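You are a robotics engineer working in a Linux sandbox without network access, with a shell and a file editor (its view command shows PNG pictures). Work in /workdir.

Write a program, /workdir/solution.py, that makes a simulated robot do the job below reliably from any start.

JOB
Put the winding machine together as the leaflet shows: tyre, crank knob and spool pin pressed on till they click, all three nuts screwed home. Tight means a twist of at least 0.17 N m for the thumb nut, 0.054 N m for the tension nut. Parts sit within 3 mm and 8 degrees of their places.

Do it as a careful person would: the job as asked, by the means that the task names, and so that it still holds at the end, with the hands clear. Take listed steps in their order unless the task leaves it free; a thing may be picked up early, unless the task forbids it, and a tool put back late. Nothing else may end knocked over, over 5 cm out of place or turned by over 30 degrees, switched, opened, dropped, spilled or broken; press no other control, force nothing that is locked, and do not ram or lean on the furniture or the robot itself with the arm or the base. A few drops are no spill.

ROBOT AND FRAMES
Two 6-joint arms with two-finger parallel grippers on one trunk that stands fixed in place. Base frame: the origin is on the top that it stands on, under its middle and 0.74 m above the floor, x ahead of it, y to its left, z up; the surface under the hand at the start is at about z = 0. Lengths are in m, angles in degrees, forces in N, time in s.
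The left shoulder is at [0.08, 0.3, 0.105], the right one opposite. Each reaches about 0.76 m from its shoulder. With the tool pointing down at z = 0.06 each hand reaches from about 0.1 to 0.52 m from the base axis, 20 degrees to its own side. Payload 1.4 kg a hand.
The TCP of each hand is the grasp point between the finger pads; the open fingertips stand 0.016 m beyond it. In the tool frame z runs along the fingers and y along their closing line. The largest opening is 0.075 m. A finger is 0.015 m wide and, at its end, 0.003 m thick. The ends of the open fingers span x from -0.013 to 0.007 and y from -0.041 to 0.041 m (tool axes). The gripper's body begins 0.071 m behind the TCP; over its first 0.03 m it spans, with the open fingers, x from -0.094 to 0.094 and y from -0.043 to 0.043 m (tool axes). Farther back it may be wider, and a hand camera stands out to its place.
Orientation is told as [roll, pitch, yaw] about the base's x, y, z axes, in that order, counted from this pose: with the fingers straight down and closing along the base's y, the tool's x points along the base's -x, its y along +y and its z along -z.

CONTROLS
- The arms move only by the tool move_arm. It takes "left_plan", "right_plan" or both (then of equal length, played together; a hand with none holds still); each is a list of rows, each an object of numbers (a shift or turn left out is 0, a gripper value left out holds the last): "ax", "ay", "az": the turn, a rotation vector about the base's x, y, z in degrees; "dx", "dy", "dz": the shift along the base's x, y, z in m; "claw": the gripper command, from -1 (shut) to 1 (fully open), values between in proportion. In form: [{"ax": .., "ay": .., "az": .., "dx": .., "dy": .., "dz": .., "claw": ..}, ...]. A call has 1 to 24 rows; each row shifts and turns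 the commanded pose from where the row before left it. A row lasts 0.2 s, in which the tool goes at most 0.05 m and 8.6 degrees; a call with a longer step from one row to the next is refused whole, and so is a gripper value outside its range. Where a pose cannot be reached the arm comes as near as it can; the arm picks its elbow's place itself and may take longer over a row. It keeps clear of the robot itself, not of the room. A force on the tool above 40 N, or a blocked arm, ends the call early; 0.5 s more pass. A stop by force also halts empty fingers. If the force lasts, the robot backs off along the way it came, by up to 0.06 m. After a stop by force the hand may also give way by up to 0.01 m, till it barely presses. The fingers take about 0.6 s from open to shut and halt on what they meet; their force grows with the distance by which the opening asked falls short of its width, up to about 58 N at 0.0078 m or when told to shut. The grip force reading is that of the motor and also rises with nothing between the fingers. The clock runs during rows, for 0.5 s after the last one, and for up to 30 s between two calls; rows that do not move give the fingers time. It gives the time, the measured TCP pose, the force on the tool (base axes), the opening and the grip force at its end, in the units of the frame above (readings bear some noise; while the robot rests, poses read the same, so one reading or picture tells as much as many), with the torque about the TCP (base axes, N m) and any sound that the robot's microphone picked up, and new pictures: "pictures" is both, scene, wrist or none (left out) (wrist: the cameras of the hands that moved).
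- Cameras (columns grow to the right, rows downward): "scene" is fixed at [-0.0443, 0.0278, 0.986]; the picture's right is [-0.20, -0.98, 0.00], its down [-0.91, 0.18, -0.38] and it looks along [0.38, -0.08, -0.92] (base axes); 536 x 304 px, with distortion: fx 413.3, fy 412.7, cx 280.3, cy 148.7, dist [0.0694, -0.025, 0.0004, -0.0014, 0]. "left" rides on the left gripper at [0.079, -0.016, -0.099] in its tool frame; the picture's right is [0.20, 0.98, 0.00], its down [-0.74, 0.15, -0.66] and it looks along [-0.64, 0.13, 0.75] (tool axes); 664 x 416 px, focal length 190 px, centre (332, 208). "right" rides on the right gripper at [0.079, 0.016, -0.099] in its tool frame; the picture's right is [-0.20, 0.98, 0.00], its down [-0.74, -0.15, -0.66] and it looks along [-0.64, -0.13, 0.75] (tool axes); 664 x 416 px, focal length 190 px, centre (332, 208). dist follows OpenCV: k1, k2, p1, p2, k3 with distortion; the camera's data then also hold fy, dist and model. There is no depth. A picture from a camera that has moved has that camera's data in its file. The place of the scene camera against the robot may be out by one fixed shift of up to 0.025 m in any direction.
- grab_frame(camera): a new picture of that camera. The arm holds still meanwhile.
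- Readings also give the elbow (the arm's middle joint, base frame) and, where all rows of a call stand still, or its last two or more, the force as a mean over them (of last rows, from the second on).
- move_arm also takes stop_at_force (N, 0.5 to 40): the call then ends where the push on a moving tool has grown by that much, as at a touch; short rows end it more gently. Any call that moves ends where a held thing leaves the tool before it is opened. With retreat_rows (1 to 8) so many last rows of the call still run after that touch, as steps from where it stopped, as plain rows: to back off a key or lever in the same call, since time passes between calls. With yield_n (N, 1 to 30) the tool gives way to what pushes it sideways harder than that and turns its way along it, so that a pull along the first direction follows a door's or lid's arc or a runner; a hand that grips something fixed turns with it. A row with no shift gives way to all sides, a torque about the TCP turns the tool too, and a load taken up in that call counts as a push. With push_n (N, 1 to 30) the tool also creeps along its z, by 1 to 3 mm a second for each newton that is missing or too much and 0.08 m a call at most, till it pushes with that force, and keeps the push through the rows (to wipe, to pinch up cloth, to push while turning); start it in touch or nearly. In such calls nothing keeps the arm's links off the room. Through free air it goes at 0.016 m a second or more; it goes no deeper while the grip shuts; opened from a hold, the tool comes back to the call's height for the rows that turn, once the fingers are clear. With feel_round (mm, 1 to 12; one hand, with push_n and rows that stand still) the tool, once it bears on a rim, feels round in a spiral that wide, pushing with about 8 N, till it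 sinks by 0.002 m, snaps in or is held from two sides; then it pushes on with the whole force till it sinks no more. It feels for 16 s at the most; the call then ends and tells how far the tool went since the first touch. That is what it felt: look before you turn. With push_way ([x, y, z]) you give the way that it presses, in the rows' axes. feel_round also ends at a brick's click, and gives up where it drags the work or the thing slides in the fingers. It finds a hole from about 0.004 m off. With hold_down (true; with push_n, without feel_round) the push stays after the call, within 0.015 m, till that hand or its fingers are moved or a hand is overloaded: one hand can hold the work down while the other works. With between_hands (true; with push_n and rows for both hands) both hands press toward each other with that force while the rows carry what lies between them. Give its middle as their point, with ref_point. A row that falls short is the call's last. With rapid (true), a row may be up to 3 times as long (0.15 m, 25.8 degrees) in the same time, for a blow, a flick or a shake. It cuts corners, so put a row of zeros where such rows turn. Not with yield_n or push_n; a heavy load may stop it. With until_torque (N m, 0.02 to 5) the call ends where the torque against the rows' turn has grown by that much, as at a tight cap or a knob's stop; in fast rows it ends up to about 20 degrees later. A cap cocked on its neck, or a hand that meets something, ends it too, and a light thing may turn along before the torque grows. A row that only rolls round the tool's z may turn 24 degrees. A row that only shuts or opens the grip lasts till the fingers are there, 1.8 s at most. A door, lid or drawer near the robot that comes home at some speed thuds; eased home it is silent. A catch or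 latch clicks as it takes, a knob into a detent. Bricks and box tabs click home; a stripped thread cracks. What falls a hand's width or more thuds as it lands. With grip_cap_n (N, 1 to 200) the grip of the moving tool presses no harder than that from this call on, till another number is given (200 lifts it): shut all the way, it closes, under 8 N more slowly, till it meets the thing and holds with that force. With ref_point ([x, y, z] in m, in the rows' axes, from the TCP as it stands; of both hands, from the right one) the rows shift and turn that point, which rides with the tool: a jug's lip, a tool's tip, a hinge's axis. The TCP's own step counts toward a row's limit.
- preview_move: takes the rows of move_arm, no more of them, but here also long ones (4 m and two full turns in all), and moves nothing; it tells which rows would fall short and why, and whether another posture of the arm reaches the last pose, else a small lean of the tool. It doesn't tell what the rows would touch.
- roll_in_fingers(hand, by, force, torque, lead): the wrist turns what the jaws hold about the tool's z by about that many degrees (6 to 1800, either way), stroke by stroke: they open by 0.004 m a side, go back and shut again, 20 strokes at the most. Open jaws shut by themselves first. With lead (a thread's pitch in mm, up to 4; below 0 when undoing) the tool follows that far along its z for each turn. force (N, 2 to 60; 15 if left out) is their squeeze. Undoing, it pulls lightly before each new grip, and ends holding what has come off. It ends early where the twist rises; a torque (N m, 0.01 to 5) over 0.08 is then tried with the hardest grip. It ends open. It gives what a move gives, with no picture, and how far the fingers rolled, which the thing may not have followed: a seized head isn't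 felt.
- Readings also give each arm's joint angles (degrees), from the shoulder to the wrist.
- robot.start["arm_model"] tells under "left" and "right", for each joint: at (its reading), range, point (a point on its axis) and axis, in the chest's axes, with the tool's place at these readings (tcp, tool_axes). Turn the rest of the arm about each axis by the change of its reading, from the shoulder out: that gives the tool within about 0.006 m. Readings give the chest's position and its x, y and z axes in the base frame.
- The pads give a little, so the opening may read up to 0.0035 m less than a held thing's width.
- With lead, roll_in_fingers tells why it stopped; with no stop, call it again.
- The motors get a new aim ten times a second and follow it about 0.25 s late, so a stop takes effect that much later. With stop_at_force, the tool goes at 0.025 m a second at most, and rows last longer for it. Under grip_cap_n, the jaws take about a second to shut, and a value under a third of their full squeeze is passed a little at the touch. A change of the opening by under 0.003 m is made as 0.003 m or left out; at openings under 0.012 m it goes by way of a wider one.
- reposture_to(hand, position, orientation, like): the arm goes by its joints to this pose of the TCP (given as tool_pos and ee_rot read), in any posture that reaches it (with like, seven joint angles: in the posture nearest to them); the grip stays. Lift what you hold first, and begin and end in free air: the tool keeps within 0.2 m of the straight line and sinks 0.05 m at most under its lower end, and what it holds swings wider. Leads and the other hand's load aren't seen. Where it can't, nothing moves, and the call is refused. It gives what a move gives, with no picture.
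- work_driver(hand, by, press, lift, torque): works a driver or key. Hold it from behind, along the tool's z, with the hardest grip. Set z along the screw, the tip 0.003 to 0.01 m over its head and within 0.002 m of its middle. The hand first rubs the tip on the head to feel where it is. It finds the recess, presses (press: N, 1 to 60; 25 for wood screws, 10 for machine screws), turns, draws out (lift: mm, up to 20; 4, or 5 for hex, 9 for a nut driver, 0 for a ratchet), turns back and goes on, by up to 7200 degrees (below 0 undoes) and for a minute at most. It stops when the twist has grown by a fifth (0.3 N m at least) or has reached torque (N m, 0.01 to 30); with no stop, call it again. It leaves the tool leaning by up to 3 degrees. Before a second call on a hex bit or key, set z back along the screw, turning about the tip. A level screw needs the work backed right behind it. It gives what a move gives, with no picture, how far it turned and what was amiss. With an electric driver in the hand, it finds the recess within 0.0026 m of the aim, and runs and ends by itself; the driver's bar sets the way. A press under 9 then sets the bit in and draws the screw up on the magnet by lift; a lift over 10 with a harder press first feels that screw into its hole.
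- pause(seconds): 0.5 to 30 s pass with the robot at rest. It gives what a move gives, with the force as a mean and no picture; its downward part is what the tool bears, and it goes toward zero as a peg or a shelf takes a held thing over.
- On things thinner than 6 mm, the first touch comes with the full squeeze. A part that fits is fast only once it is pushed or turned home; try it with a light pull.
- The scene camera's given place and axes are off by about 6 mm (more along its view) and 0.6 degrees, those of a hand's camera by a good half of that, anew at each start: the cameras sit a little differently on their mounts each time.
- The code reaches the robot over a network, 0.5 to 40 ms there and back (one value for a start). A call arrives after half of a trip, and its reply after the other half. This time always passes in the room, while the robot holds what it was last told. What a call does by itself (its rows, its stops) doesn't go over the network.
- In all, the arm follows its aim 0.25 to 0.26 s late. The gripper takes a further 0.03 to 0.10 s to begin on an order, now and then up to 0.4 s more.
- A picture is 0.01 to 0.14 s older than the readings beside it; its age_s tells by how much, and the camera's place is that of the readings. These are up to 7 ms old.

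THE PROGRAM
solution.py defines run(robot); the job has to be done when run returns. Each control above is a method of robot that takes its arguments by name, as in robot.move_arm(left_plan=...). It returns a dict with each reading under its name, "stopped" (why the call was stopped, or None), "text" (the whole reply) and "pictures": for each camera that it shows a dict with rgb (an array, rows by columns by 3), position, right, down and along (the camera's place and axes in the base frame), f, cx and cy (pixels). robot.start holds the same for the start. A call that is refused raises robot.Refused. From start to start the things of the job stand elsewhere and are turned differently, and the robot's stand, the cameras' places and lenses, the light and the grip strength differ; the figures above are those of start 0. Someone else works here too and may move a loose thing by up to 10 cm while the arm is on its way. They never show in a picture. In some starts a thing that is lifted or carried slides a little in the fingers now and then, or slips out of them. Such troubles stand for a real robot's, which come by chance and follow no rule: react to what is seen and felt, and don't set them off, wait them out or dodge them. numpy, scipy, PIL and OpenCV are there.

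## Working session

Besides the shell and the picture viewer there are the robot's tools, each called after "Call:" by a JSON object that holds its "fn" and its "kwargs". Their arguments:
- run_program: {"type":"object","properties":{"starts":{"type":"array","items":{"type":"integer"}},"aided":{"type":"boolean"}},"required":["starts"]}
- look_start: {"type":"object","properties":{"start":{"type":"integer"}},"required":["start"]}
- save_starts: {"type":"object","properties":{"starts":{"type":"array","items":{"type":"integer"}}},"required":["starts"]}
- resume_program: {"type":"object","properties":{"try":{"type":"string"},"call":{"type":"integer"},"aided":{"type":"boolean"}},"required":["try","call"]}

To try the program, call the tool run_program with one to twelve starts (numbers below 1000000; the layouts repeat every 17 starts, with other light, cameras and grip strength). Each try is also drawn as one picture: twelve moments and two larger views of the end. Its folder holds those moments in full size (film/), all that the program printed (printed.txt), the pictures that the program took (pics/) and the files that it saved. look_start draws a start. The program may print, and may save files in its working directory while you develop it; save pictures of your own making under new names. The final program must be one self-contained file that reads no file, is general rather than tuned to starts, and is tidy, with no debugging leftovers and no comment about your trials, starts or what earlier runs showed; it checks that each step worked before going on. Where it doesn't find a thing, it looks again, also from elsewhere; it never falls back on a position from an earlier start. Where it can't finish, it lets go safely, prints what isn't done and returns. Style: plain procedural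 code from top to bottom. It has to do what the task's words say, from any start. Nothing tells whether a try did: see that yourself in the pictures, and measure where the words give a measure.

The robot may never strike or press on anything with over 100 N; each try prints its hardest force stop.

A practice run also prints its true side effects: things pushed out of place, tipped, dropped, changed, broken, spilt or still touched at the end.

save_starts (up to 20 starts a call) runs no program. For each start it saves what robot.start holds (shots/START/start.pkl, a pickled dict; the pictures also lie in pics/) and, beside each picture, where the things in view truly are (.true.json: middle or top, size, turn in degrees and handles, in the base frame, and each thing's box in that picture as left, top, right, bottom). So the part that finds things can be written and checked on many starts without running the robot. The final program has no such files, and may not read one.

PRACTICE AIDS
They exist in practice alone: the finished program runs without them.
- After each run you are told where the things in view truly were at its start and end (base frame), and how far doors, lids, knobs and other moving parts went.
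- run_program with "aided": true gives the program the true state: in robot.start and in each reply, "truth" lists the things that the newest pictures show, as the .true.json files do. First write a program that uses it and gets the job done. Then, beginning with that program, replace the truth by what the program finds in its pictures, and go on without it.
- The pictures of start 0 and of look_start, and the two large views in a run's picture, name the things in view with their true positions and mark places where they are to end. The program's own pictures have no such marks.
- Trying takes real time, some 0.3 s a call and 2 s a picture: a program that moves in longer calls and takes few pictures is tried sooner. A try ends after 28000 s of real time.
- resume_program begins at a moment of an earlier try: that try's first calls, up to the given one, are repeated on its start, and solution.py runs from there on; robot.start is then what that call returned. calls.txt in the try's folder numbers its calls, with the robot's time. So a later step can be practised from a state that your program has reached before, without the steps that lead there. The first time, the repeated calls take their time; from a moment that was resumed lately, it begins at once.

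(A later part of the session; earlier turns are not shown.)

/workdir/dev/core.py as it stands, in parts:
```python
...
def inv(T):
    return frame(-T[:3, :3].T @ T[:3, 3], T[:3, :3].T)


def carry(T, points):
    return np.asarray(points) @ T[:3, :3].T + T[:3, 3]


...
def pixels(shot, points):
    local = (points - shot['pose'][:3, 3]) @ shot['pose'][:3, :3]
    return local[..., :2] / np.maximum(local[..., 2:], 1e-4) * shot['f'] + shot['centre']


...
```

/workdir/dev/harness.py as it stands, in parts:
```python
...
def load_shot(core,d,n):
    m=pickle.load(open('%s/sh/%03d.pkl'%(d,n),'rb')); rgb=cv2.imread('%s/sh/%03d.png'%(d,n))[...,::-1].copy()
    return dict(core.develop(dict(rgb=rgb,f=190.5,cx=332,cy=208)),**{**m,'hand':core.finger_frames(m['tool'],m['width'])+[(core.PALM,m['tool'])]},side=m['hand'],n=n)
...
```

```bash
cd /workdir; sed -n '/===== knob/,$p' runs/020_start9/log.txt | cut -c1-250 | head -90
```

```text
===== knob 123.5 26.531179432
  #89 t127.4 r  n16 d[ -15.2 -423.2   76.3] -> p[ 274.9 -375.   166.7] F[3 0 2] T[-0.03, -0.01, -0.08] w25.8 g0  
  #90 t130.7 l  n14 d[-29.  -61.  -87.8] c60 -> p[244.7 316.2  72.8] F[1 0 2] T[-0.01, 0.08, 0.0] w59.8 g0  
  shot 32 l
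  #92 t135.2 l  n19 d[ 0.1  2.1 -1.2] -> p[247.9 319.   70.7] F[-1  0 -1] T[-0.01, -0.05, -0.07] w59.8 g0  
  shot 33 l
LOOK knob [(np.float64(0.5), array([165.6, 310.9,  11. ]), 88), (np.float64(0.5), array([165.6, 310.9,  10.9]), 89), (np.float64(0.14), array([169.6, 314.6,  13.9]), 0)] true [164. 309.   8.] t89
  #94 t138.0 l  n10 d[-72.9  -3.7 -24.9] c45 -> p[173.7 314.8  47.9] F[0 0 1] T[-0.04, 0.05, 0.01] w44.9 g0  
  shot 34 l
PICK knob merit 0.39 [ 0.1 -0.7 -0.3] {'cost': 3.7, 'direct': 0.0, 'lean': 90.0, 'opening': 30.6, 'room': 4.5, 'rise': 2.7} yaw 41
  #96 t138.8 l  n1 d[ 0.8 -0.6 -8.9] c31 -> p[173.3 315.1  38.6] F[0 1 1] T[-0.02, 0.02, 0.02] w30.9 g0  
  #97 t139.8 l  n2 d[  0.8  -1.1 -13.7] -> p[174.2 313.8  24.2] F[2 1 1] T[0.03, 0.03, -0.03] w30.9 g0  
  #98 t140.5 l  n1 d[-0.1 -0.  -3.3] -> p[174.2 314.1  21.3] F[0 0 0] T[0.02, 0.0, -0.02] w30.9 g0  
  miss [0.1 0.2 0.4]
  #99 t141.8 l  n1 d[0. 0. 0.] c0 {'grip_cap_n': 50}-> p[174.2 314.1  21.2] F[-1  0  0] T[-0.03, 0.04, 0.02] w15.3 g47  
  #100 t142.8 l  n2 d[ 0.3  0.1 21.9] -> p[172.4 314.   40.7] F[ 0  0 -3] T[-0.02, -0.08, 0.02] w15.3 g47  
  shot 35 l
  HELD merit 0.50 found 0.69 [18.3 -0.4 10.8] axis [-57.3  -0. ]
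REST (array([300.7, 235.9,  14.3]), np.float64(90.0), array([ 0.,  0., -1.]))
  #102 t148.2 l  n24 d[121.2 -92.3  60.6] -> p[294.1 222.9 101.4] F[ 0  1 -1] T[-0.04, 0.02, 0.03] w15.3 g47  
  #103 t149.6 l  n4 d[  3.6  -7.1 -54.5] -> p[299.3 213.5  48.9] F[1 0 2] T[0.0, 0.07, 0.01] w15.3 g47  
  #104 t150.5 l  n2 d[ -2.5   0.8 -18.1] -> p[296.2 214.9  30.7] F[1 0 1] T[0.01, 0.05, -0.04] w15.3 g47  
  #105 t152.4 l  n7 d[0. 0. 0.] {'push_n': 3, 'push_way': [-0.010330069324982706, -0.004676596412218323, -0.9999357074901057]}-> p[295.8 215.4  27.1] F[0 0 6] T[-0.07, 0.14, 0.01] w15.3 g48  
  #106 t153.2 l  n1 d[0. 0. 2.] -> p[295.8 215.4  27.3] F[-1  1  4] T[-0.05, 0.11, 0.01] w15.3 g47  
  #107 t154.1 l  n1 d[0. 0. 0.] c29 -> p[295.8 215.3  25.3] F[-2  1  1] T[0.04, 0.05, -0.06] w29.2 g0  
  #108 t155.3 l  n3 d[ 0.4  0.2 34.9] -> p[294.7 216.8  55.3] F[ 0  0 -2] T[-0.02, -0.04, 0.02] w29.2 g0  
  #109 t158.4 l  n13 d[ 4.8  4.7 26.7] c60 -> p[302.5 220.2  86.4] F[ 0 -1  2] T[0.07, 0.03, -0.03] w60.2 g0  
  shot 36 l
  #111 t161.6 l  n13 d[-4.2  3.4 -5.2] -> p[296.7 223.9  79.1] F[ 0 -1 -1] T[0.02, 0.04, -0.02] w60.2 g0  
  shot 37 l
LOOK knob [(np.float64(0.61), array([292.3, 225.9,  15.9]), 87), (np.float64(0.61), array([292.3, 225.9,  15.7]), 87), (np.float64(0.28), array([288.4, 222.4,  19. ]), 0)] true [291. 225.  14.] t89
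  #113 t164.7 l  n11 d[ -5.4 -10.5 -26.9] c45 -> p[291.5 211.6  52. ] F[1 0 1] T[0.0, 0.06, -0.03] w45.2 g0  
  shot 38 l
PICK knob merit 0.39 [ 0.3 -0.5 -0.2] {'cost': 2.1, 'direct': 0.0, 'lean': -55.0, 'opening': 30.6, 'room': 4.5, 'rise': 1.5} yaw 56
  #115 t165.5 l  n1 d[-0.1  0.8 -6.1] c31 -> p[290.1 212.9  45.5] F[0 0 1] T[-0.06, 0.09, -0.05] w30.3 g0  
  #116 t166.4 l  n2 d[  1.   -0.5 -16. ] -> p[292.7 212.2  31.6] F[ 0 -1  2] T[-0.01, 0.06, -0.01] w30.3 g0  
  #117 t167.2 l  n1 d[-1.7  0.6 -6.1] -> p[290.7 214.2  24.8] F[-3  2 -2] T[0.05, -0.09, 0.05] w30.3 g0  
  #118 t167.9 l  n1 d[ 0.3 -1.3  0.7] -> p[290.4 212.9  24.4] F[-2  3 -2] T[-0.01, -0.02, -0.03] w30.3 g0  
  #119 t168.7 l  n1 d[ 0.7 -0.5  1.4] -> p[291.8 212.7  25.6] F[ 0 -1  0] T[0.01, -0.02, -0.01] w30.3 g0  
  miss [ 0.3  0.4 -0.6]
  #120 t169.8 l  n1 d[0. 0. 0.] c0 {'grip_cap_n': 50}-> p[291.1 212.4  26.1] F[-1  0  0] T[0.01, -0.03, 0.01] w15.3 g46  
  #121 t170.7 l  n2 d[ 0.2  0.1 21.9] -> p[291.6 212.9  46.3] F[-1  0 -1] T[-0.02, -0.06, 0.01] w15.3 g47  
  shot 39 l
  HELD merit 0.41 found 0.60 [-14.9  -0.2  20.5] axis [48. -0.]
REST (array([175.1, 100.8,  -0.4]), np.float64(0.0), array([ 0.8, -0. , -0.5]))
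  #123 t176.3 l  n24 d[-100.2 -114.7   56.4] -> p[191.6  96.7 105.6] F[ 1 -1  1] T[-0.06, -0.05, 0.0] w15.3 g48  
  #124 t178.1 l  n6 d[-20.3  -9.6 -61. ] -> p[172.   87.9  44. ] F[0 3 2] T[0.01, 0.0, -0.02] w15.3 g47  
  #125 t179.0 l  n2 d[ -1.6   0.4 -18. ] -> p[171.6  86.9  45. ] F[ 0  7 13] T[-2.08, 1.16, 0.02] w15.3 g47  
  #126 t180.3 l  n7 d[0. 0. 0.] {'push_n': 3, 'push_way': [-0.00841466422646991, -0.007052695894068413, -0.9999397246367311]}-> p[171.8  86.9  45.3] F[-1  3 10] T[-1.6, 0.92, -0.16] w15.3 g48  left hand out of reach, approached as far as the arm can:
  #127 t181.1 l  n1 d[ 0.  -0.2  2.1] -> p[171.5  88.5  44.7] F[ 0 -2  6] T[-0.52, 0.53, 0.18] w15.3 g47  
  #128 t182.5 l  n1 d[0. 0. 0.] c29 -> p[171.4  89.4  46.7] F[-1  0  0] T[0.06, -0.04, 0.01] w29.2 g0  
  #129 t183.6 l  n3 d[ 0.4 -0.4 35.1] -> p[171.9  89.9  68.7] F[ 0 -2 -3] T[-0.11, 0.03, 0.06] w29.2 g0  
  #130 t186.4 l  n11 d[ 7.4  2.7 15.1] c60 -> p[178.2  90.3  86.4] F[ 1 -1  2] T[0.08, 0.01, -0.03] w60.5 g0  
  shot 40 l
  #132 t189.6 l  n13 d[ 1.9  4.7 -2.9] -> p[181.2  95.3  81.3] F[ 2 -4  2] T[0.05, 0.05, -0.06] w60.5 g0  
  shot 41 l
LOOK knob [(np.float64(0.5), array([169.3,  86.8,  10.7]), 89), (np.float64(0.2), array([166.1,  82.7,  12.6]), 0), (np.float64(0.15), array([173.6, 104.1,  39.8]), 0)] true [169.  86.   8.] t89
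  #134 t194.5 l  n20 d[-16.6 -24.4 -38.2] c45 -> p[164.2  71.7  44.5] F[-1  5  1] T[0.08, 0.05, -0.03] w45.2 g0  
  shot 42 l
PICK knob merit 0.42 [-0.1  0.2  0.7] {'cost': 2.2, 'direct': 0.0, 'lean': 45.0, 'opening': 30.6, 'room': 4.5, 'rise': 2.3} yaw -117
  #136 t195.3 l  n1 d[ 0.2 -0.9 -6.2] c31 -> p[164.1  70.8  38.1] F[ 0 -2 -1] T[0.08, 0.06, 0.01] w30.3 g0  
  #137 t196.4 l  n2 d[  0.2  -0.5 -16.8] -> p[163.4  68.6  25. ] F[ 1 -6  2] T[-0.25, 0.23, 0.2] w30.3 g0  
  #138 t197.2 l  n1 d[ 0.8  2.4 -7.9] -> p[163.9  68.8  24.5] F[ 1 -7  7] T[-0.65, 0.74, 0.26] w30.3 g0  
  #139 t197.9 l  n1 d[ 0.4  2.3 -7.4] -> p[164.1  69.1  23.7] F[ 0 -8 11] T[-0.95, 0.94, 0.33] w30.3 g0  
  #140 t198.6 l  n1 d[ 0.3  1.9 -6.2] -> p[164.4  69.8  23. ] F[ 0 -7 14] T[-1.15, 1.23, 0.45] w30.3 g0  
  miss [-0.2 -1.2  5.4]
  #141 t199.4 l  n1 d[0. 0. 0.] c31 -> p[164.3  69.6  22.8] F[ 0 -7 14] T[-1.17, 1.13, 0.38] w30.3 g0  
  #142 t200.3 l  n2 d[ 0.2  0.2 24.9] -> p[164.7  70.1  24.1] F[-1 -3  2] T[-0.26, 0.21, 0.07] w30.3 g0  
  #143 t203.1 l  n11 d[ 7.8  8.9 60.1] c60 -> p[173.5  85.7  85.3] F[ 0 -1  2] T[0.08, 0.04, 0.0] w60.2 g0  
  shot 43 l
  #145 t206.3 l  n13 d[-0.4 -4.7 -1.6] -> p[172.4  81.9  81.9] F[-2  3  0] T[-0.09, -0.01, -0.11] w60.2 g0  
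  shot 44 l
LOOK knob [(np.float64(0.51), array([169. ,  86.7,  10.1]), 92), (np.float64(0.51), array([169. ,  86.7,  10.1]), 92), (np.float64(0.2), array([167.4,  84.7,  12.5]), 0)] true [169.  86.   8.] t89
  #147 t211.2 l  n20 d[ -8.3 -11.9 -39.9] c45 -> p[166.   69.1  41.8] F[-1  2  1] T[0.03, -0.02, -0.07] w45.2 g0  
  shot 45 l
PICK knob merit 0.43 [-0.1  0.2  0.9] {'cost': 2.7, 'direct': 0.0, 'lean': 45.0, 'opening': 30.6, 'room': 4.5, 'rise': 1.7} yaw -116
  #149 t212.5 l  n1 d[-2.1  0.7 -4.6] c31 -> p[164.8  69.9  38.7] F[0 2 0] T[0.01, 0.01, 0.01] w30.3 g0  
  #150 t213.5 l  n2 d[ -1.1  -0.  -17.7] -> p[163.7  69.3  30. ] F[ 2 -4  5] T[-0.46, 0.47, 0.43] w30.3 g0  
  #151 t214.2 l  n1 d[ -0.3   0.8 -13.5] -> p[163.6  69.4  29.6] F[ 1 -4 12] T[-1.0, 0.95, 0.42] w29.9 g0  
  #152 t214.9 l  n1 d[ -0.1   0.8 -13.1] -> p[163.6  69.4  28.5] F[ 1 -5 17] T[-1.45, 1.31, 0.59] w29.9 g0  
  #153 t215.7 l  n1 d[ -0.1   0.7 -12. ] -> p[163.5  69.2  27.2] F[ 2 -3 22] T[-1.81, 1.58, 0.74] w29.9 g0  
  miss [-0.  -1.  10.8]
  #154 t216.4 l  n1 d[0. 0. 0.] c31 -> p[163.5  69.2  27.3] F[ 2 -3 21] T[-1.79, 1.59, 0.67] w29.9 g0  
  #155 t217.4 l  n2 d[ 0.2  0.  25. ] -> p[164.4  69.2  27.5] F[ 2 -4 11] T[-0.91, 0.93, 0.54] w29.9 g0  
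  #156 t220.1 l  n11 d[ 7.5  9.4 56.5] c60 -> p[168.6  81.8  64. ] F[-1  0  1] T[0.06, 0.03, 0.03] w59.8 g0  
  shot 46 l
  #158 t223.3 l  n13 d[ 4.2 -0.9 19.7] -> p[173.4  79.8  82.2] F[-1  0 -1] T[-0.01, -0.03, 0.0] w59.8 g0  
  shot 47 l
LOOK knob [(np.float64(0.47), array([169.2,  87. ,  10. ]), 91), (np.float64(0.46), array([169.2,  86.8,   9.7]), 89), (np.float64(0.17), array([166.7,  83. ,  12.9]), 0)] true [169.  86.   8.] t89
  #160 t228.2 l  n20 d[ -9.1  -9.5 -39.7] c45 -> p[163.4  72.   43.3] F[-1  1  0] T[0.02, -0.01, 0.0] w45.2 g0  
```

```bash
cd /workdir; ls runs/020_start9/film; python - <<'E'
import cv2,numpy as np,glob
a=[cv2.imread('runs/020_start9/sh/%03d.png'%n) for n in (40,41,42,45)]
cv2.imwrite('tmp/a.png',np.vstack([np.hstack(a[:2]),np.hstack(a[2:])]))
E
```

```text
00_0s.png
01_18s.png
02_31s.png
03_53s.png
04_64s.png
05_105s.png
06_123s.png
07_148s.png
08_167s.png
09_196s.png
10_223s.png
11_251s.png
```

View /workdir/runs/020_start9/film.png

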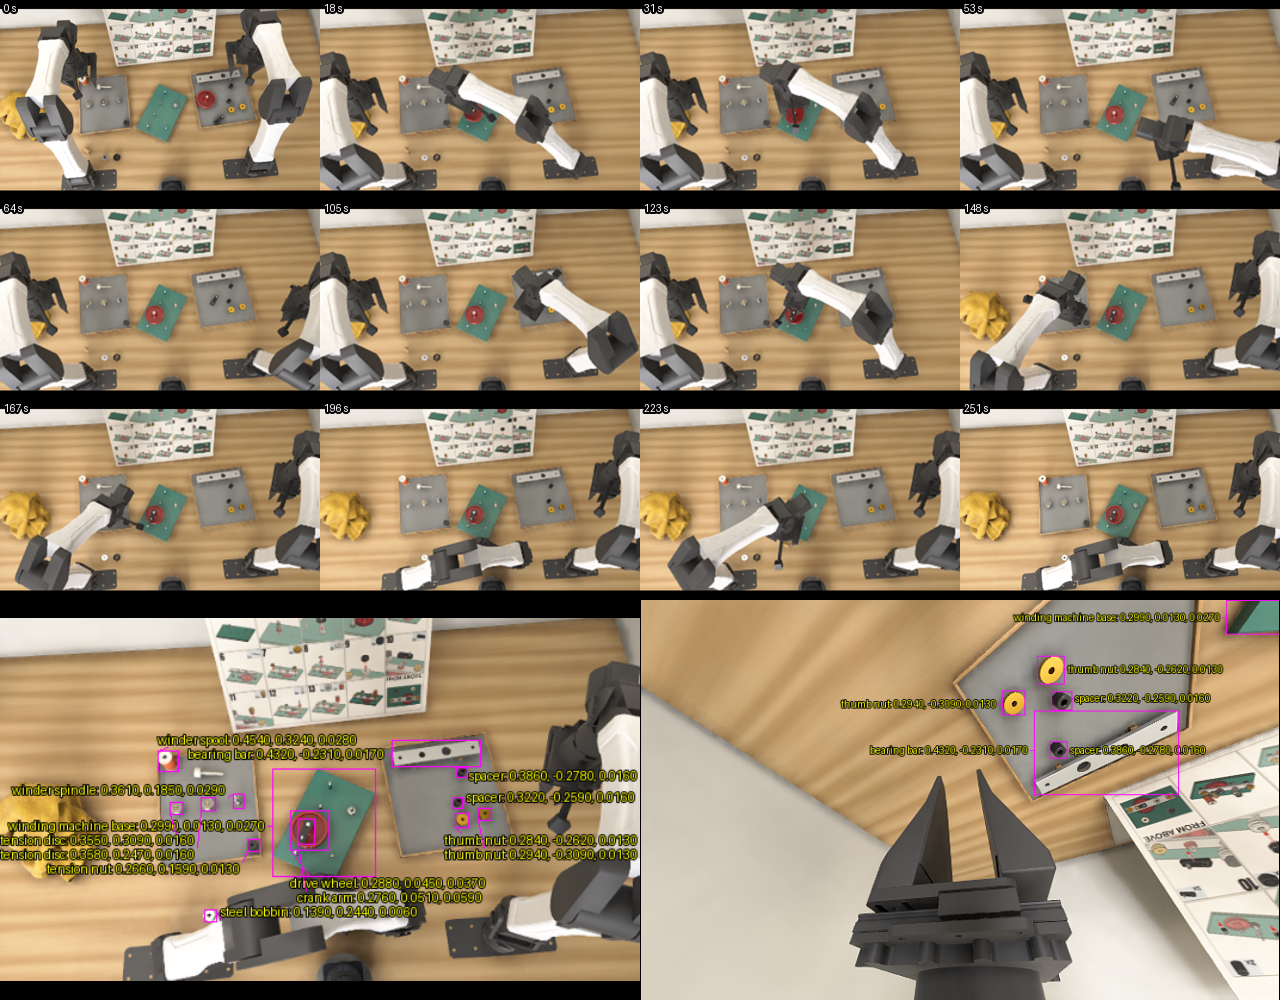

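View /workdir/tmp/a.png

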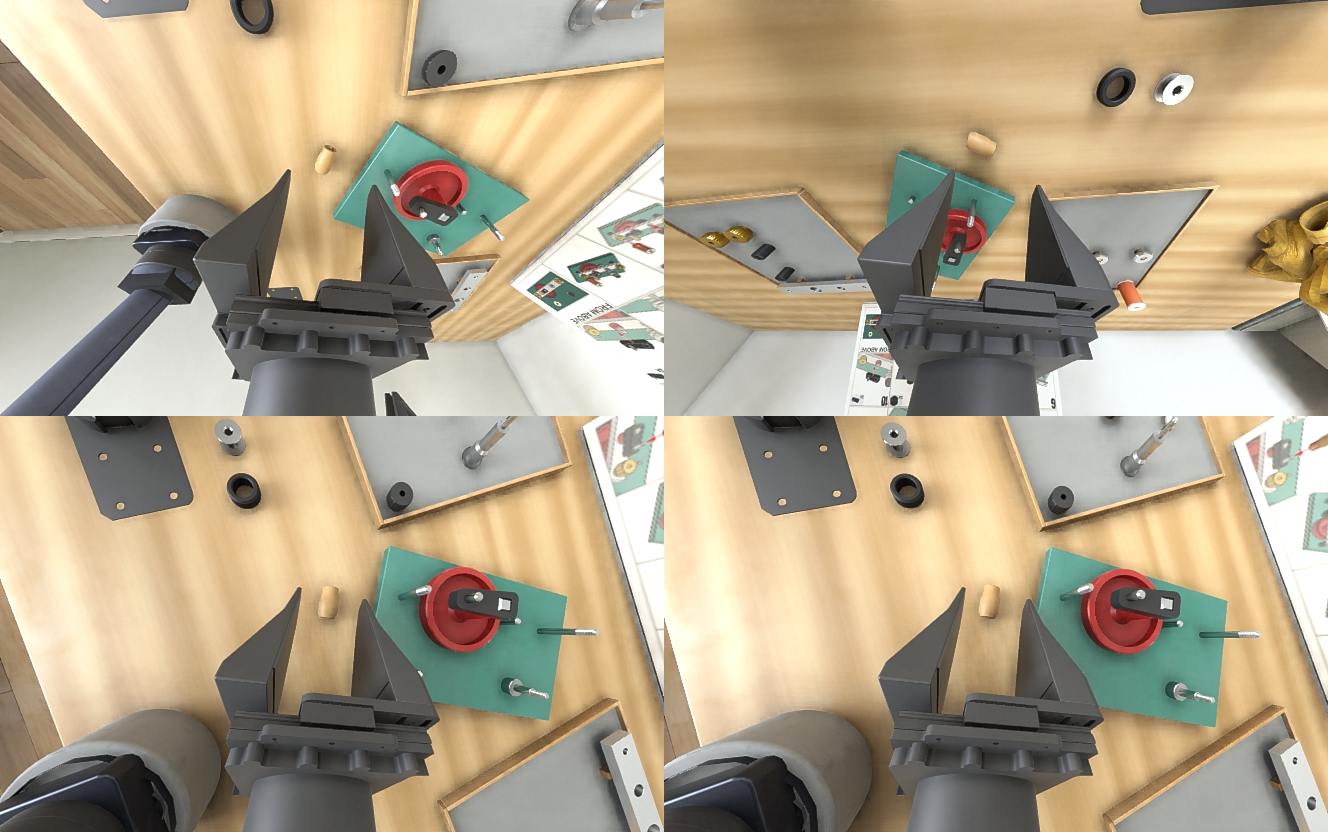

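```bash
cd /workdir; cat > tmp/v.py <<'E'
import sys; sys.path.insert(0,'/workdir/dev')
from harness import *
import core; from core import *
out=[]
for n in (40,42,43,47):
    sh=load_shot(core,'runs/020_start9',n); im=sh['image'].astype(np.uint8)[...,::-1].copy()
    a=np.linspace(0,2*np.pi,200)
    for r,z,c in ((0.06,0,(0,0,255)),(0.06,0.06,(0,255,0)),(0.04,0.1,(255,0,0)),(0.02,0.2,(255,255,0))):
        P=np.c_[r*np.cos(a),r*np.sin(a),0*a+z]; ok=carry(inv(sh['pose']),P)[:,2]>0.005
        for u,v in pixels(sh,P[ok]): cv2.circle(im,(int(u),int(v)),1,c,-1)
    for x in np.arange(0,0.13,0.02):
        for y in np.arange(0.16,0.42,0.02):
            P=np.array([[x,y,0.003]])
            if carry(inv(sh['pose']),P)[0,2]>0.005: u,v=pixels(sh,P)[0]; cv2.circle(im,(int(u),int(v)),1,(255,0,255) if abs(x-0.06)>1e-6 and abs(y-0.2)>1e-6 else (0,255,255),-1)
    out.append(im)
cv2.imwrite('tmp/a.png',np.vstack([np.hstack(out[:2]),np.hstack(out[2:])]))
E
python tmp/v.py
```

```text
(no output)
```

View /workdir/tmp/a.png

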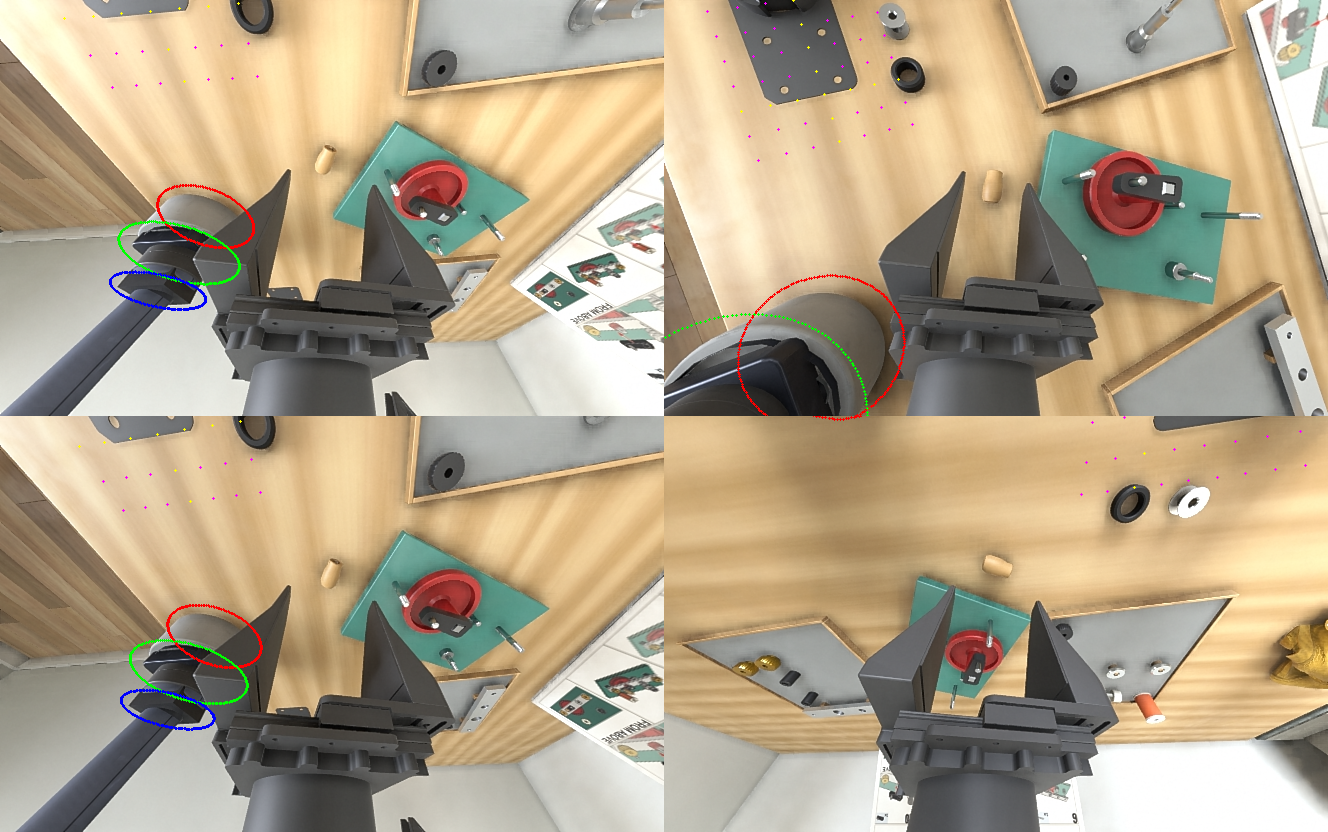

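```bash
cd /workdir; grep -v "^  shot" runs/020_start16/log.txt | sed -n '/TRY spool/,$p' | grep -v "l  n1 d" | cut -c1-230 | head -48; echo; grep -v "^  #\|^  shot" runs/020_start9/log.txt | sed -n '/===== crank/,/===== knob/p' | cut -c1-260
```

```text
TRY spool pin (0, 0) start [-0.1 -0.2 -0.3  0.   0.1  0.1]
  #61 t81.2 l  n8 d[0. 0. 0.] {'push_n': 5, 'push_way': [-0.012972476750088141, -0.010056144089487155, -0.9998652853324892]}-> p[354.1  40.6  40.1] F[ 3 -3  5] T[-0.04, 0.05, 0.01] w18.7 g53  
  pushed to 5.0 (want < 4.2) [ 0.3 -0.1  5.  -0.3 -0.2  0.2]
  #62 t82.1 l  n2 d[ 0.2  0.1 13.2] -> p[354.   40.8  43.5] F[ 4 -3  0] T[-0.03, 0.02, -0.01] w18.7 g53  
  HELD merit 0.66 found 0.77 [-0.4  0.  15.8] axis [-0.1  0.3]
  base found 0.73 [-0.6 -0.3  0.5  0.   0.  -0.1]
TRY spool pin (0, 0) start [-0.2  0.5 -0.7  0.2  0.1  0.1]
  #68 t87.3 l  n8 d[0. 0. 0.] {'push_n': 5, 'push_way': [-0.01295274769158029, -0.010106044902974535, -0.9998650379844557]}-> p[352.9  39.3  39.9] F[ 2 -2  4] T[-0.06, 0.05, -0.02] w18.7 g53  
  pushed to 6.6 (want < 4.2) [ 0.6 -1.1  6.6 -0.3 -0.3  0.1]
  HELD merit 0.67 found 0.77 [-0.4 -0.  15.6] axis [0.  0.3]
  base found 0.73 [ 0.  -0.5  0.9 -0.1 -0.  -0.1]
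TRY spool pin (1.2, 0) start [-0.  -0.5 -0.2 -0.1  0.1 -0.1]
  #73 t91.7 l  n8 d[0. 0. 0.] {'push_n': 5, 'push_way': [-0.012959933738658636, -0.010091044342087716, -0.9998650963712933]}-> p[351.7  41.4  41.8] F[ 3 -4  6] T[-0.01, 0.08, 0.03] w18.7 g53  
  pushed to 7.8 (want < 4.2) [-1.   0.1  7.8 -0.1  0.  -0.1]
  HELD merit 0.68 found 0.77 [-0.3 -0.  15.6] axis [0.1 0.3]
  base found 0.73 [-0.2 -0.4  1.  -0.1 -0.1  0.1]
TRY spool pin (-1.2, 0) start [-0.2  0.4  0.8  0.1  0.  -0. ]
  #79 t96.9 l  n8 d[0. 0. 0.] {'push_n': 5, 'push_way': [-0.012999577836085088, -0.010073099273322327, -0.9998647626789902]}-> p[352.8  39.2  40.1] F[ 3 -2  5] T[0.0, 0.06, -0.07] w18.7 g53  
  pushed to 6.4 (want < 4.2) [-0.5 -0.1  6.4 -0.2 -0.2 -0.1]
  HELD merit 0.68 found 0.76 [-0.3 -0.1 15.5] axis [0.1 0.3]
  base found 0.74 [-0.3 -0.1  1.1 -0.   0.   0. ]
TRY spool pin (0, 1.2) start [-0.  -0.4  0.2  0.   0.1  0. ]
  #85 t102.0 l  n8 d[0. 0. 0.] {'push_n': 5, 'push_way': [-0.012964920363106062, -0.010059636501064936, -0.9998653482111703]}-> p[354.1  40.7  39.9] F[ 2 -3  6] T[-0.01, 0.05, 0.01] w18.7 g53  
  pushed to 6.4 (want < 4.2) [ 0.  -0.9  6.4 -0.2 -0.1 -0. ]
  HELD merit 0.68 found 0.78 [-0.2 -0.1 15.4] axis [0.3 0.3]
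  base found 0.74 [ 0.3  0.3  0.7  0.1 -0.   0.2]
TRY spool pin (0, -1.2) start [-0.1  0.3 -0.3  0.1  0.1  0.2]
  #93 t108.7 l  n8 d[0. 0. 0.] {'push_n': 5, 'push_way': [-0.01297066936713034, -0.010103512634488516, -0.999864831249011]}-> p[353.3  40.   39.9] F[ 4 -4  6] T[0.01, 0.04, 0.02] w18.7 g53  
  pushed to 6.7 (want < 4.2) [ 1.1 -0.6  6.7 -0.2 -0.3  0.3]
  HELD merit 0.68 found 0.77 [-0.2 -0.1 15.3] axis [0.3 0.3]
  base found 0.74 [ 0.3 -0.2  0.9 -0.1 -0.   0.2]
TRY spool pin (2.5, 0) start [-0.1 -0.3 -0.1  0.3  0.1  0.1]
  #98 t113.1 l  n8 d[0. 0. 0.] {'push_n': 5, 'push_way': [-0.012951209856298277, -0.01008514294848608, -0.9998652689512556]}-> p[351.4  43.1  41.7] F[ 2 -2  4] T[-0.02, 0.0, -0.02] w18.7 g53  
  pushed to 8.0 (want < 4.2) [-1.   0.2  8.   0.  -0.1  0. ]
  HELD merit 0.69 found 0.77 [-0.2 -0.1 15.3] axis [0.3 0.3]
  base found 0.72 [0.5 0.5 1.  0.1 0.  0.1]
TRY spool pin (-2.5, 0) start [ 0.4  0.1 -0.5  0.1  0.1 -0.1]
  #105 t119.0 l  n8 d[0. 0. 0.] {'push_n': 5, 'push_way': [-0.012983293342526054, -0.01005623749213534, -0.9998651439976712]}-> p[356.5  37.7  41.7] F[ 2 -2  5] T[0.05, 0.04, -0.03] w18.7 g53  
  pushed to 8.3 (want < 4.2) [ 1.6 -1.5  8.3 -0.4 -0.4 -0. ]
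REST (array([244. ,  95.5,  -0.2]), np.float64(0.0), array([ 0.,  0., -1.]))
  #107 t122.1 l  n8 d[-109.5   68.5   -4.1] -> p[247.4 107.2  39.3] F[1 0 0] T[0.03, 0.01, 0.01] w18.7 g52  
  #108 t123.0 l  n2 d[ -2.1  -0.  -14.9] -> p[244.5 106.2  24.3] F[1 0 2] T[0.06, 0.03, -0.04] w18.7 g53  
  #109 t125.0 l  n7 d[0. 0. 0.] {'push_n': 3, 'push_way': [-0.013238772444652639, -0.01061547037888977, -0.9998560129802659]}-> p[244.1 106.2  19.1] F[0 0 4] T[-0.05, 0.02, -0.02] w18.7 g53  
  #112 t127.8 l  n3 d[ 0.5  0.4 34.9] -> p[243.5 107.   47.7] F[-3  2 -2] T[-0.07, -0.02, -0.02] w32.6 g0  
  #113 t130.1 l  n9 d[ 3.  -0.3 42.8] c60 -> p[247.9 105.8  93.5] F[ 3 -4  1] T[0.04, 0.04, 0.05] w59.7 g0  
  #115 t133.1 l  n12 d[-3.8  0.8 -3.7] -> p[244.2 106.   89.3] F[ 4 -5  1] T[0.07, 0.05, -0.1] w59.7 g0  
LOOK spool pin [(np.float64(0.65), array([242.9,  95.4,  28.5]), 0)] true?
  #117 t135.6 l  n9 d[  1.5   2.2 -22.1] c45 -> p[246.9 110.1  69.5] F[0 0 1] T[0.07, 0.02, 0.04] w44.6 g0  

===== crank 28.6 1.434685199
  base found 0.66 [ 0.8  1.1  0.8  0.2 -0.1 -0. ]
  base found 0.70 [ 0.5  1.6  0.3  0.4 -0.1  0.2]
SQUARE 21 [24. 23. 22. 23. 22. 22. 24. 23. 23. 23. 24. 24. 26. 28. 32. 35. 38. 42. 46. 48. 49. 51. 52. 49. 48. 42. 39. 36. 30. 26.] true [ 26. -22.] y-68 t0 z[14, 60]
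LOOK crank [(np.float64(0.23), array([ 272.3, -205.6,   14.5]), 0), (np.float64(0.02), array([ 227.2, -204.6,   15.9]), 0), (np.float64(0.01), array([ 241.4, -198.4,   16.3]), 3)] true [ 327. -202.   16.] t0
SEEK 1 crank [(np.float64(0.23), array([ 272., -206.,   14.]), True), (np.float64(0.19), array([ 382., -275.,   16.]), False), (np.float64(0.14), array([ 333., -255.,   16.]), True), (np.float64(0.06), array([ 334., -208.,   15.]), True), (np.float64(0.01), ar
LOOK crank [(np.float64(0.1), array([ 303.1, -187.6,   15.6]), 0), (np.float64(0.06), array([ 302.3, -212.3,   14.5]), 138), (np.float64(0.06), array([ 300. , -195.1,   18.1]), 78)] true [ 327. -202.   16.] t0
SEEK 2 crank [(np.float64(0.64), array([ 326., -201.,   16.]), True), (np.float64(0.39), array([  23., -362.,    9.]), True), (np.float64(0.35), array([ 459., -244.,   12.]), True), (np.float64(0.29), array([  29., -270.,    9.]), True), (np.float64(0.27), arr
LOOK crank [(np.float64(0.68), array([ 327.5, -201.5,   14.6]), 0)] true [ 327. -202.   16.] t0
PICK crank merit 0.64 [ 0.6  0.4 -0.4] {'cost': 0.4, 'direct': 1.0, 'lean': 0.0, 'opening': 33.2, 'room': 4.5, 'rise': -0.8} yaw 141
  miss [ 0.   0.3 -0.4]
  HELD merit 0.56 found 0.63 [ 1.3  0.5 16.2] axis [0.2 0.2]
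  HELD merit 0.50 found 0.57 [ 1.5  0.4 15.9] axis [0.1 0.4]
  base found 0.68 [ 0.9  0.9  1.4  0.4 -0.1  0.1]
TRY crank (0, 0) start [ 0.1 -0.5 -0.9 -0.2  0.2 -0.3]
  pushed to -1.8 (want < 3.0) [-0.3  0.7 -1.8  0.4 -0.2 -0.2]
  base found 0.67 [-0.4  1.2 -0.2  0.1 -0.   0. ]
SEEN crank merit 0.34 [-0.4 -0.4 -0.4] true [ 39. -21.] y5 t5 z[48, 70]
LEFT []
===== knob 123.5 26.531179432
```

```bash
cd /workdir
cat tmp/t2.py; cat dev/data.py; free -m; nproc
```

```text
import sys; sys.path.insert(0,'/workdir/dev')
from data import *
N={'left':['spindle','tyre','disc','disc','tension nut','knob','spool pin','bobbin','spool'],'right':['wheel','spacer','spacer','bar','thumb nut','thumb nut','crank']}
for s in map(int,sys.argv[1:]):
  res={}
  for hand in('left','right'):
    shots,T,M=load(s,hand); t0=time.time(); side=shots[0]['arm']['side']
    tr=find_tray(shots,side); cell['trays']=[tr]
    tiles=tiles_round(shots,np.r_[0.3,tr[1][1,3],0],(240,180)); out=[]
    th=identify(shots,tiles,N[hand]); res[hand]=(tr,th)
    for t in th:
        k=t['name']; L=T.get(k,[]); d=[np.linalg.norm((t['place']-x['own'])[:2])*1e3 for x in L]
        rival=max([o['merit'] for o in cell['options'] if o['name']==k and all(u['spot']!=o['spot'] for u in th if u['name']==k)]+[0])
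        s_='%s %.0f/%.0f'%(k[:4]+k[-1],t['merit']*100,rival*100)
        if L:
            x=L[int(np.argmin(d))]
            if min(d)>7: s_+=' OFF%.0f'%min(d)
            if abs(x['tilt']-tilt_of(t['pose']))>6: s_+=' T%.0f~%.0f'%(tilt_of(t['pose']),x['tilt'])
        else: s_+=' ?%.0f'%tilt_of(t['pose'])
        out.append(s_)
    print(s,hand[0],'%.0fs'%(time.time()-t0),'MISSING' if len(th)<len(N[hand]) else '',' | '.join(out),flush=True)
  pickle.dump(res,open('/workdir/tmp/scan%d.pkl'%s,'wb'))
from harness import *
import core,glob,re
from core import *
TN={'spindle':'winder spindle','tyre':'rubber tyre','wheel':'drive wheel','bar':'bearing bar','disc':'tension disc','crank':'crank arm','knob':'crank knob','bobbin':'steel bobbin','spool':'winder spool'}
NT={v:k for k,v in TN.items()}
def folder(s): return sorted(glob.glob('/workdir/runs/01[345]_start%d'%s))[-1]
def load(s,hand=None,d=None):
    d=d or folder(s); arms,places,truth=pickle.load(open(d+'/cell.pkl','rb')); cell.update(arms=arms,places=places); shots=[]; T={}
    for n,h in re.findall(r'SURVEY (\d+) (\w+)',open(d+'/log.txt').read()):
        m=pickle.load(open('%s/sh/%03d.pkl'%(d,int(n)),'rb'))
        for k,v in m['truth'].items():
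            for t in v:
                L=T.setdefault(NT.get(k,k),[])
                L[:]=[o for o in L if np.linalg.norm(np.subtract(o['centre'],t['centre']))>0.012]+[t]
        if hand in(None,h):
            sh=load_shot(core,d,int(n)); sh['arm']=A=arms[h]; t=true_chain(A,sh['q'])[0]; sh.update(tool=t,pose=t@camera_on_tool(A),hand=finger_frames(t,sh['width'])+[(PALM,t)]); shots.append(sh)
    b=T['winding machine base'][0]; M=places[0]@inv(frame(np.r_[b['centre'][:2],0],turn(Z,b['yaw'])))
    for L in T.values():
        for t in L: t['own']=carry(M,np.array(t['centre']))
    return shots,T,M
               total        used        free      shared  buff/cache   available
Mem:            3984         341        3674          13         183        3642
Swap:              0           0           0
2
```

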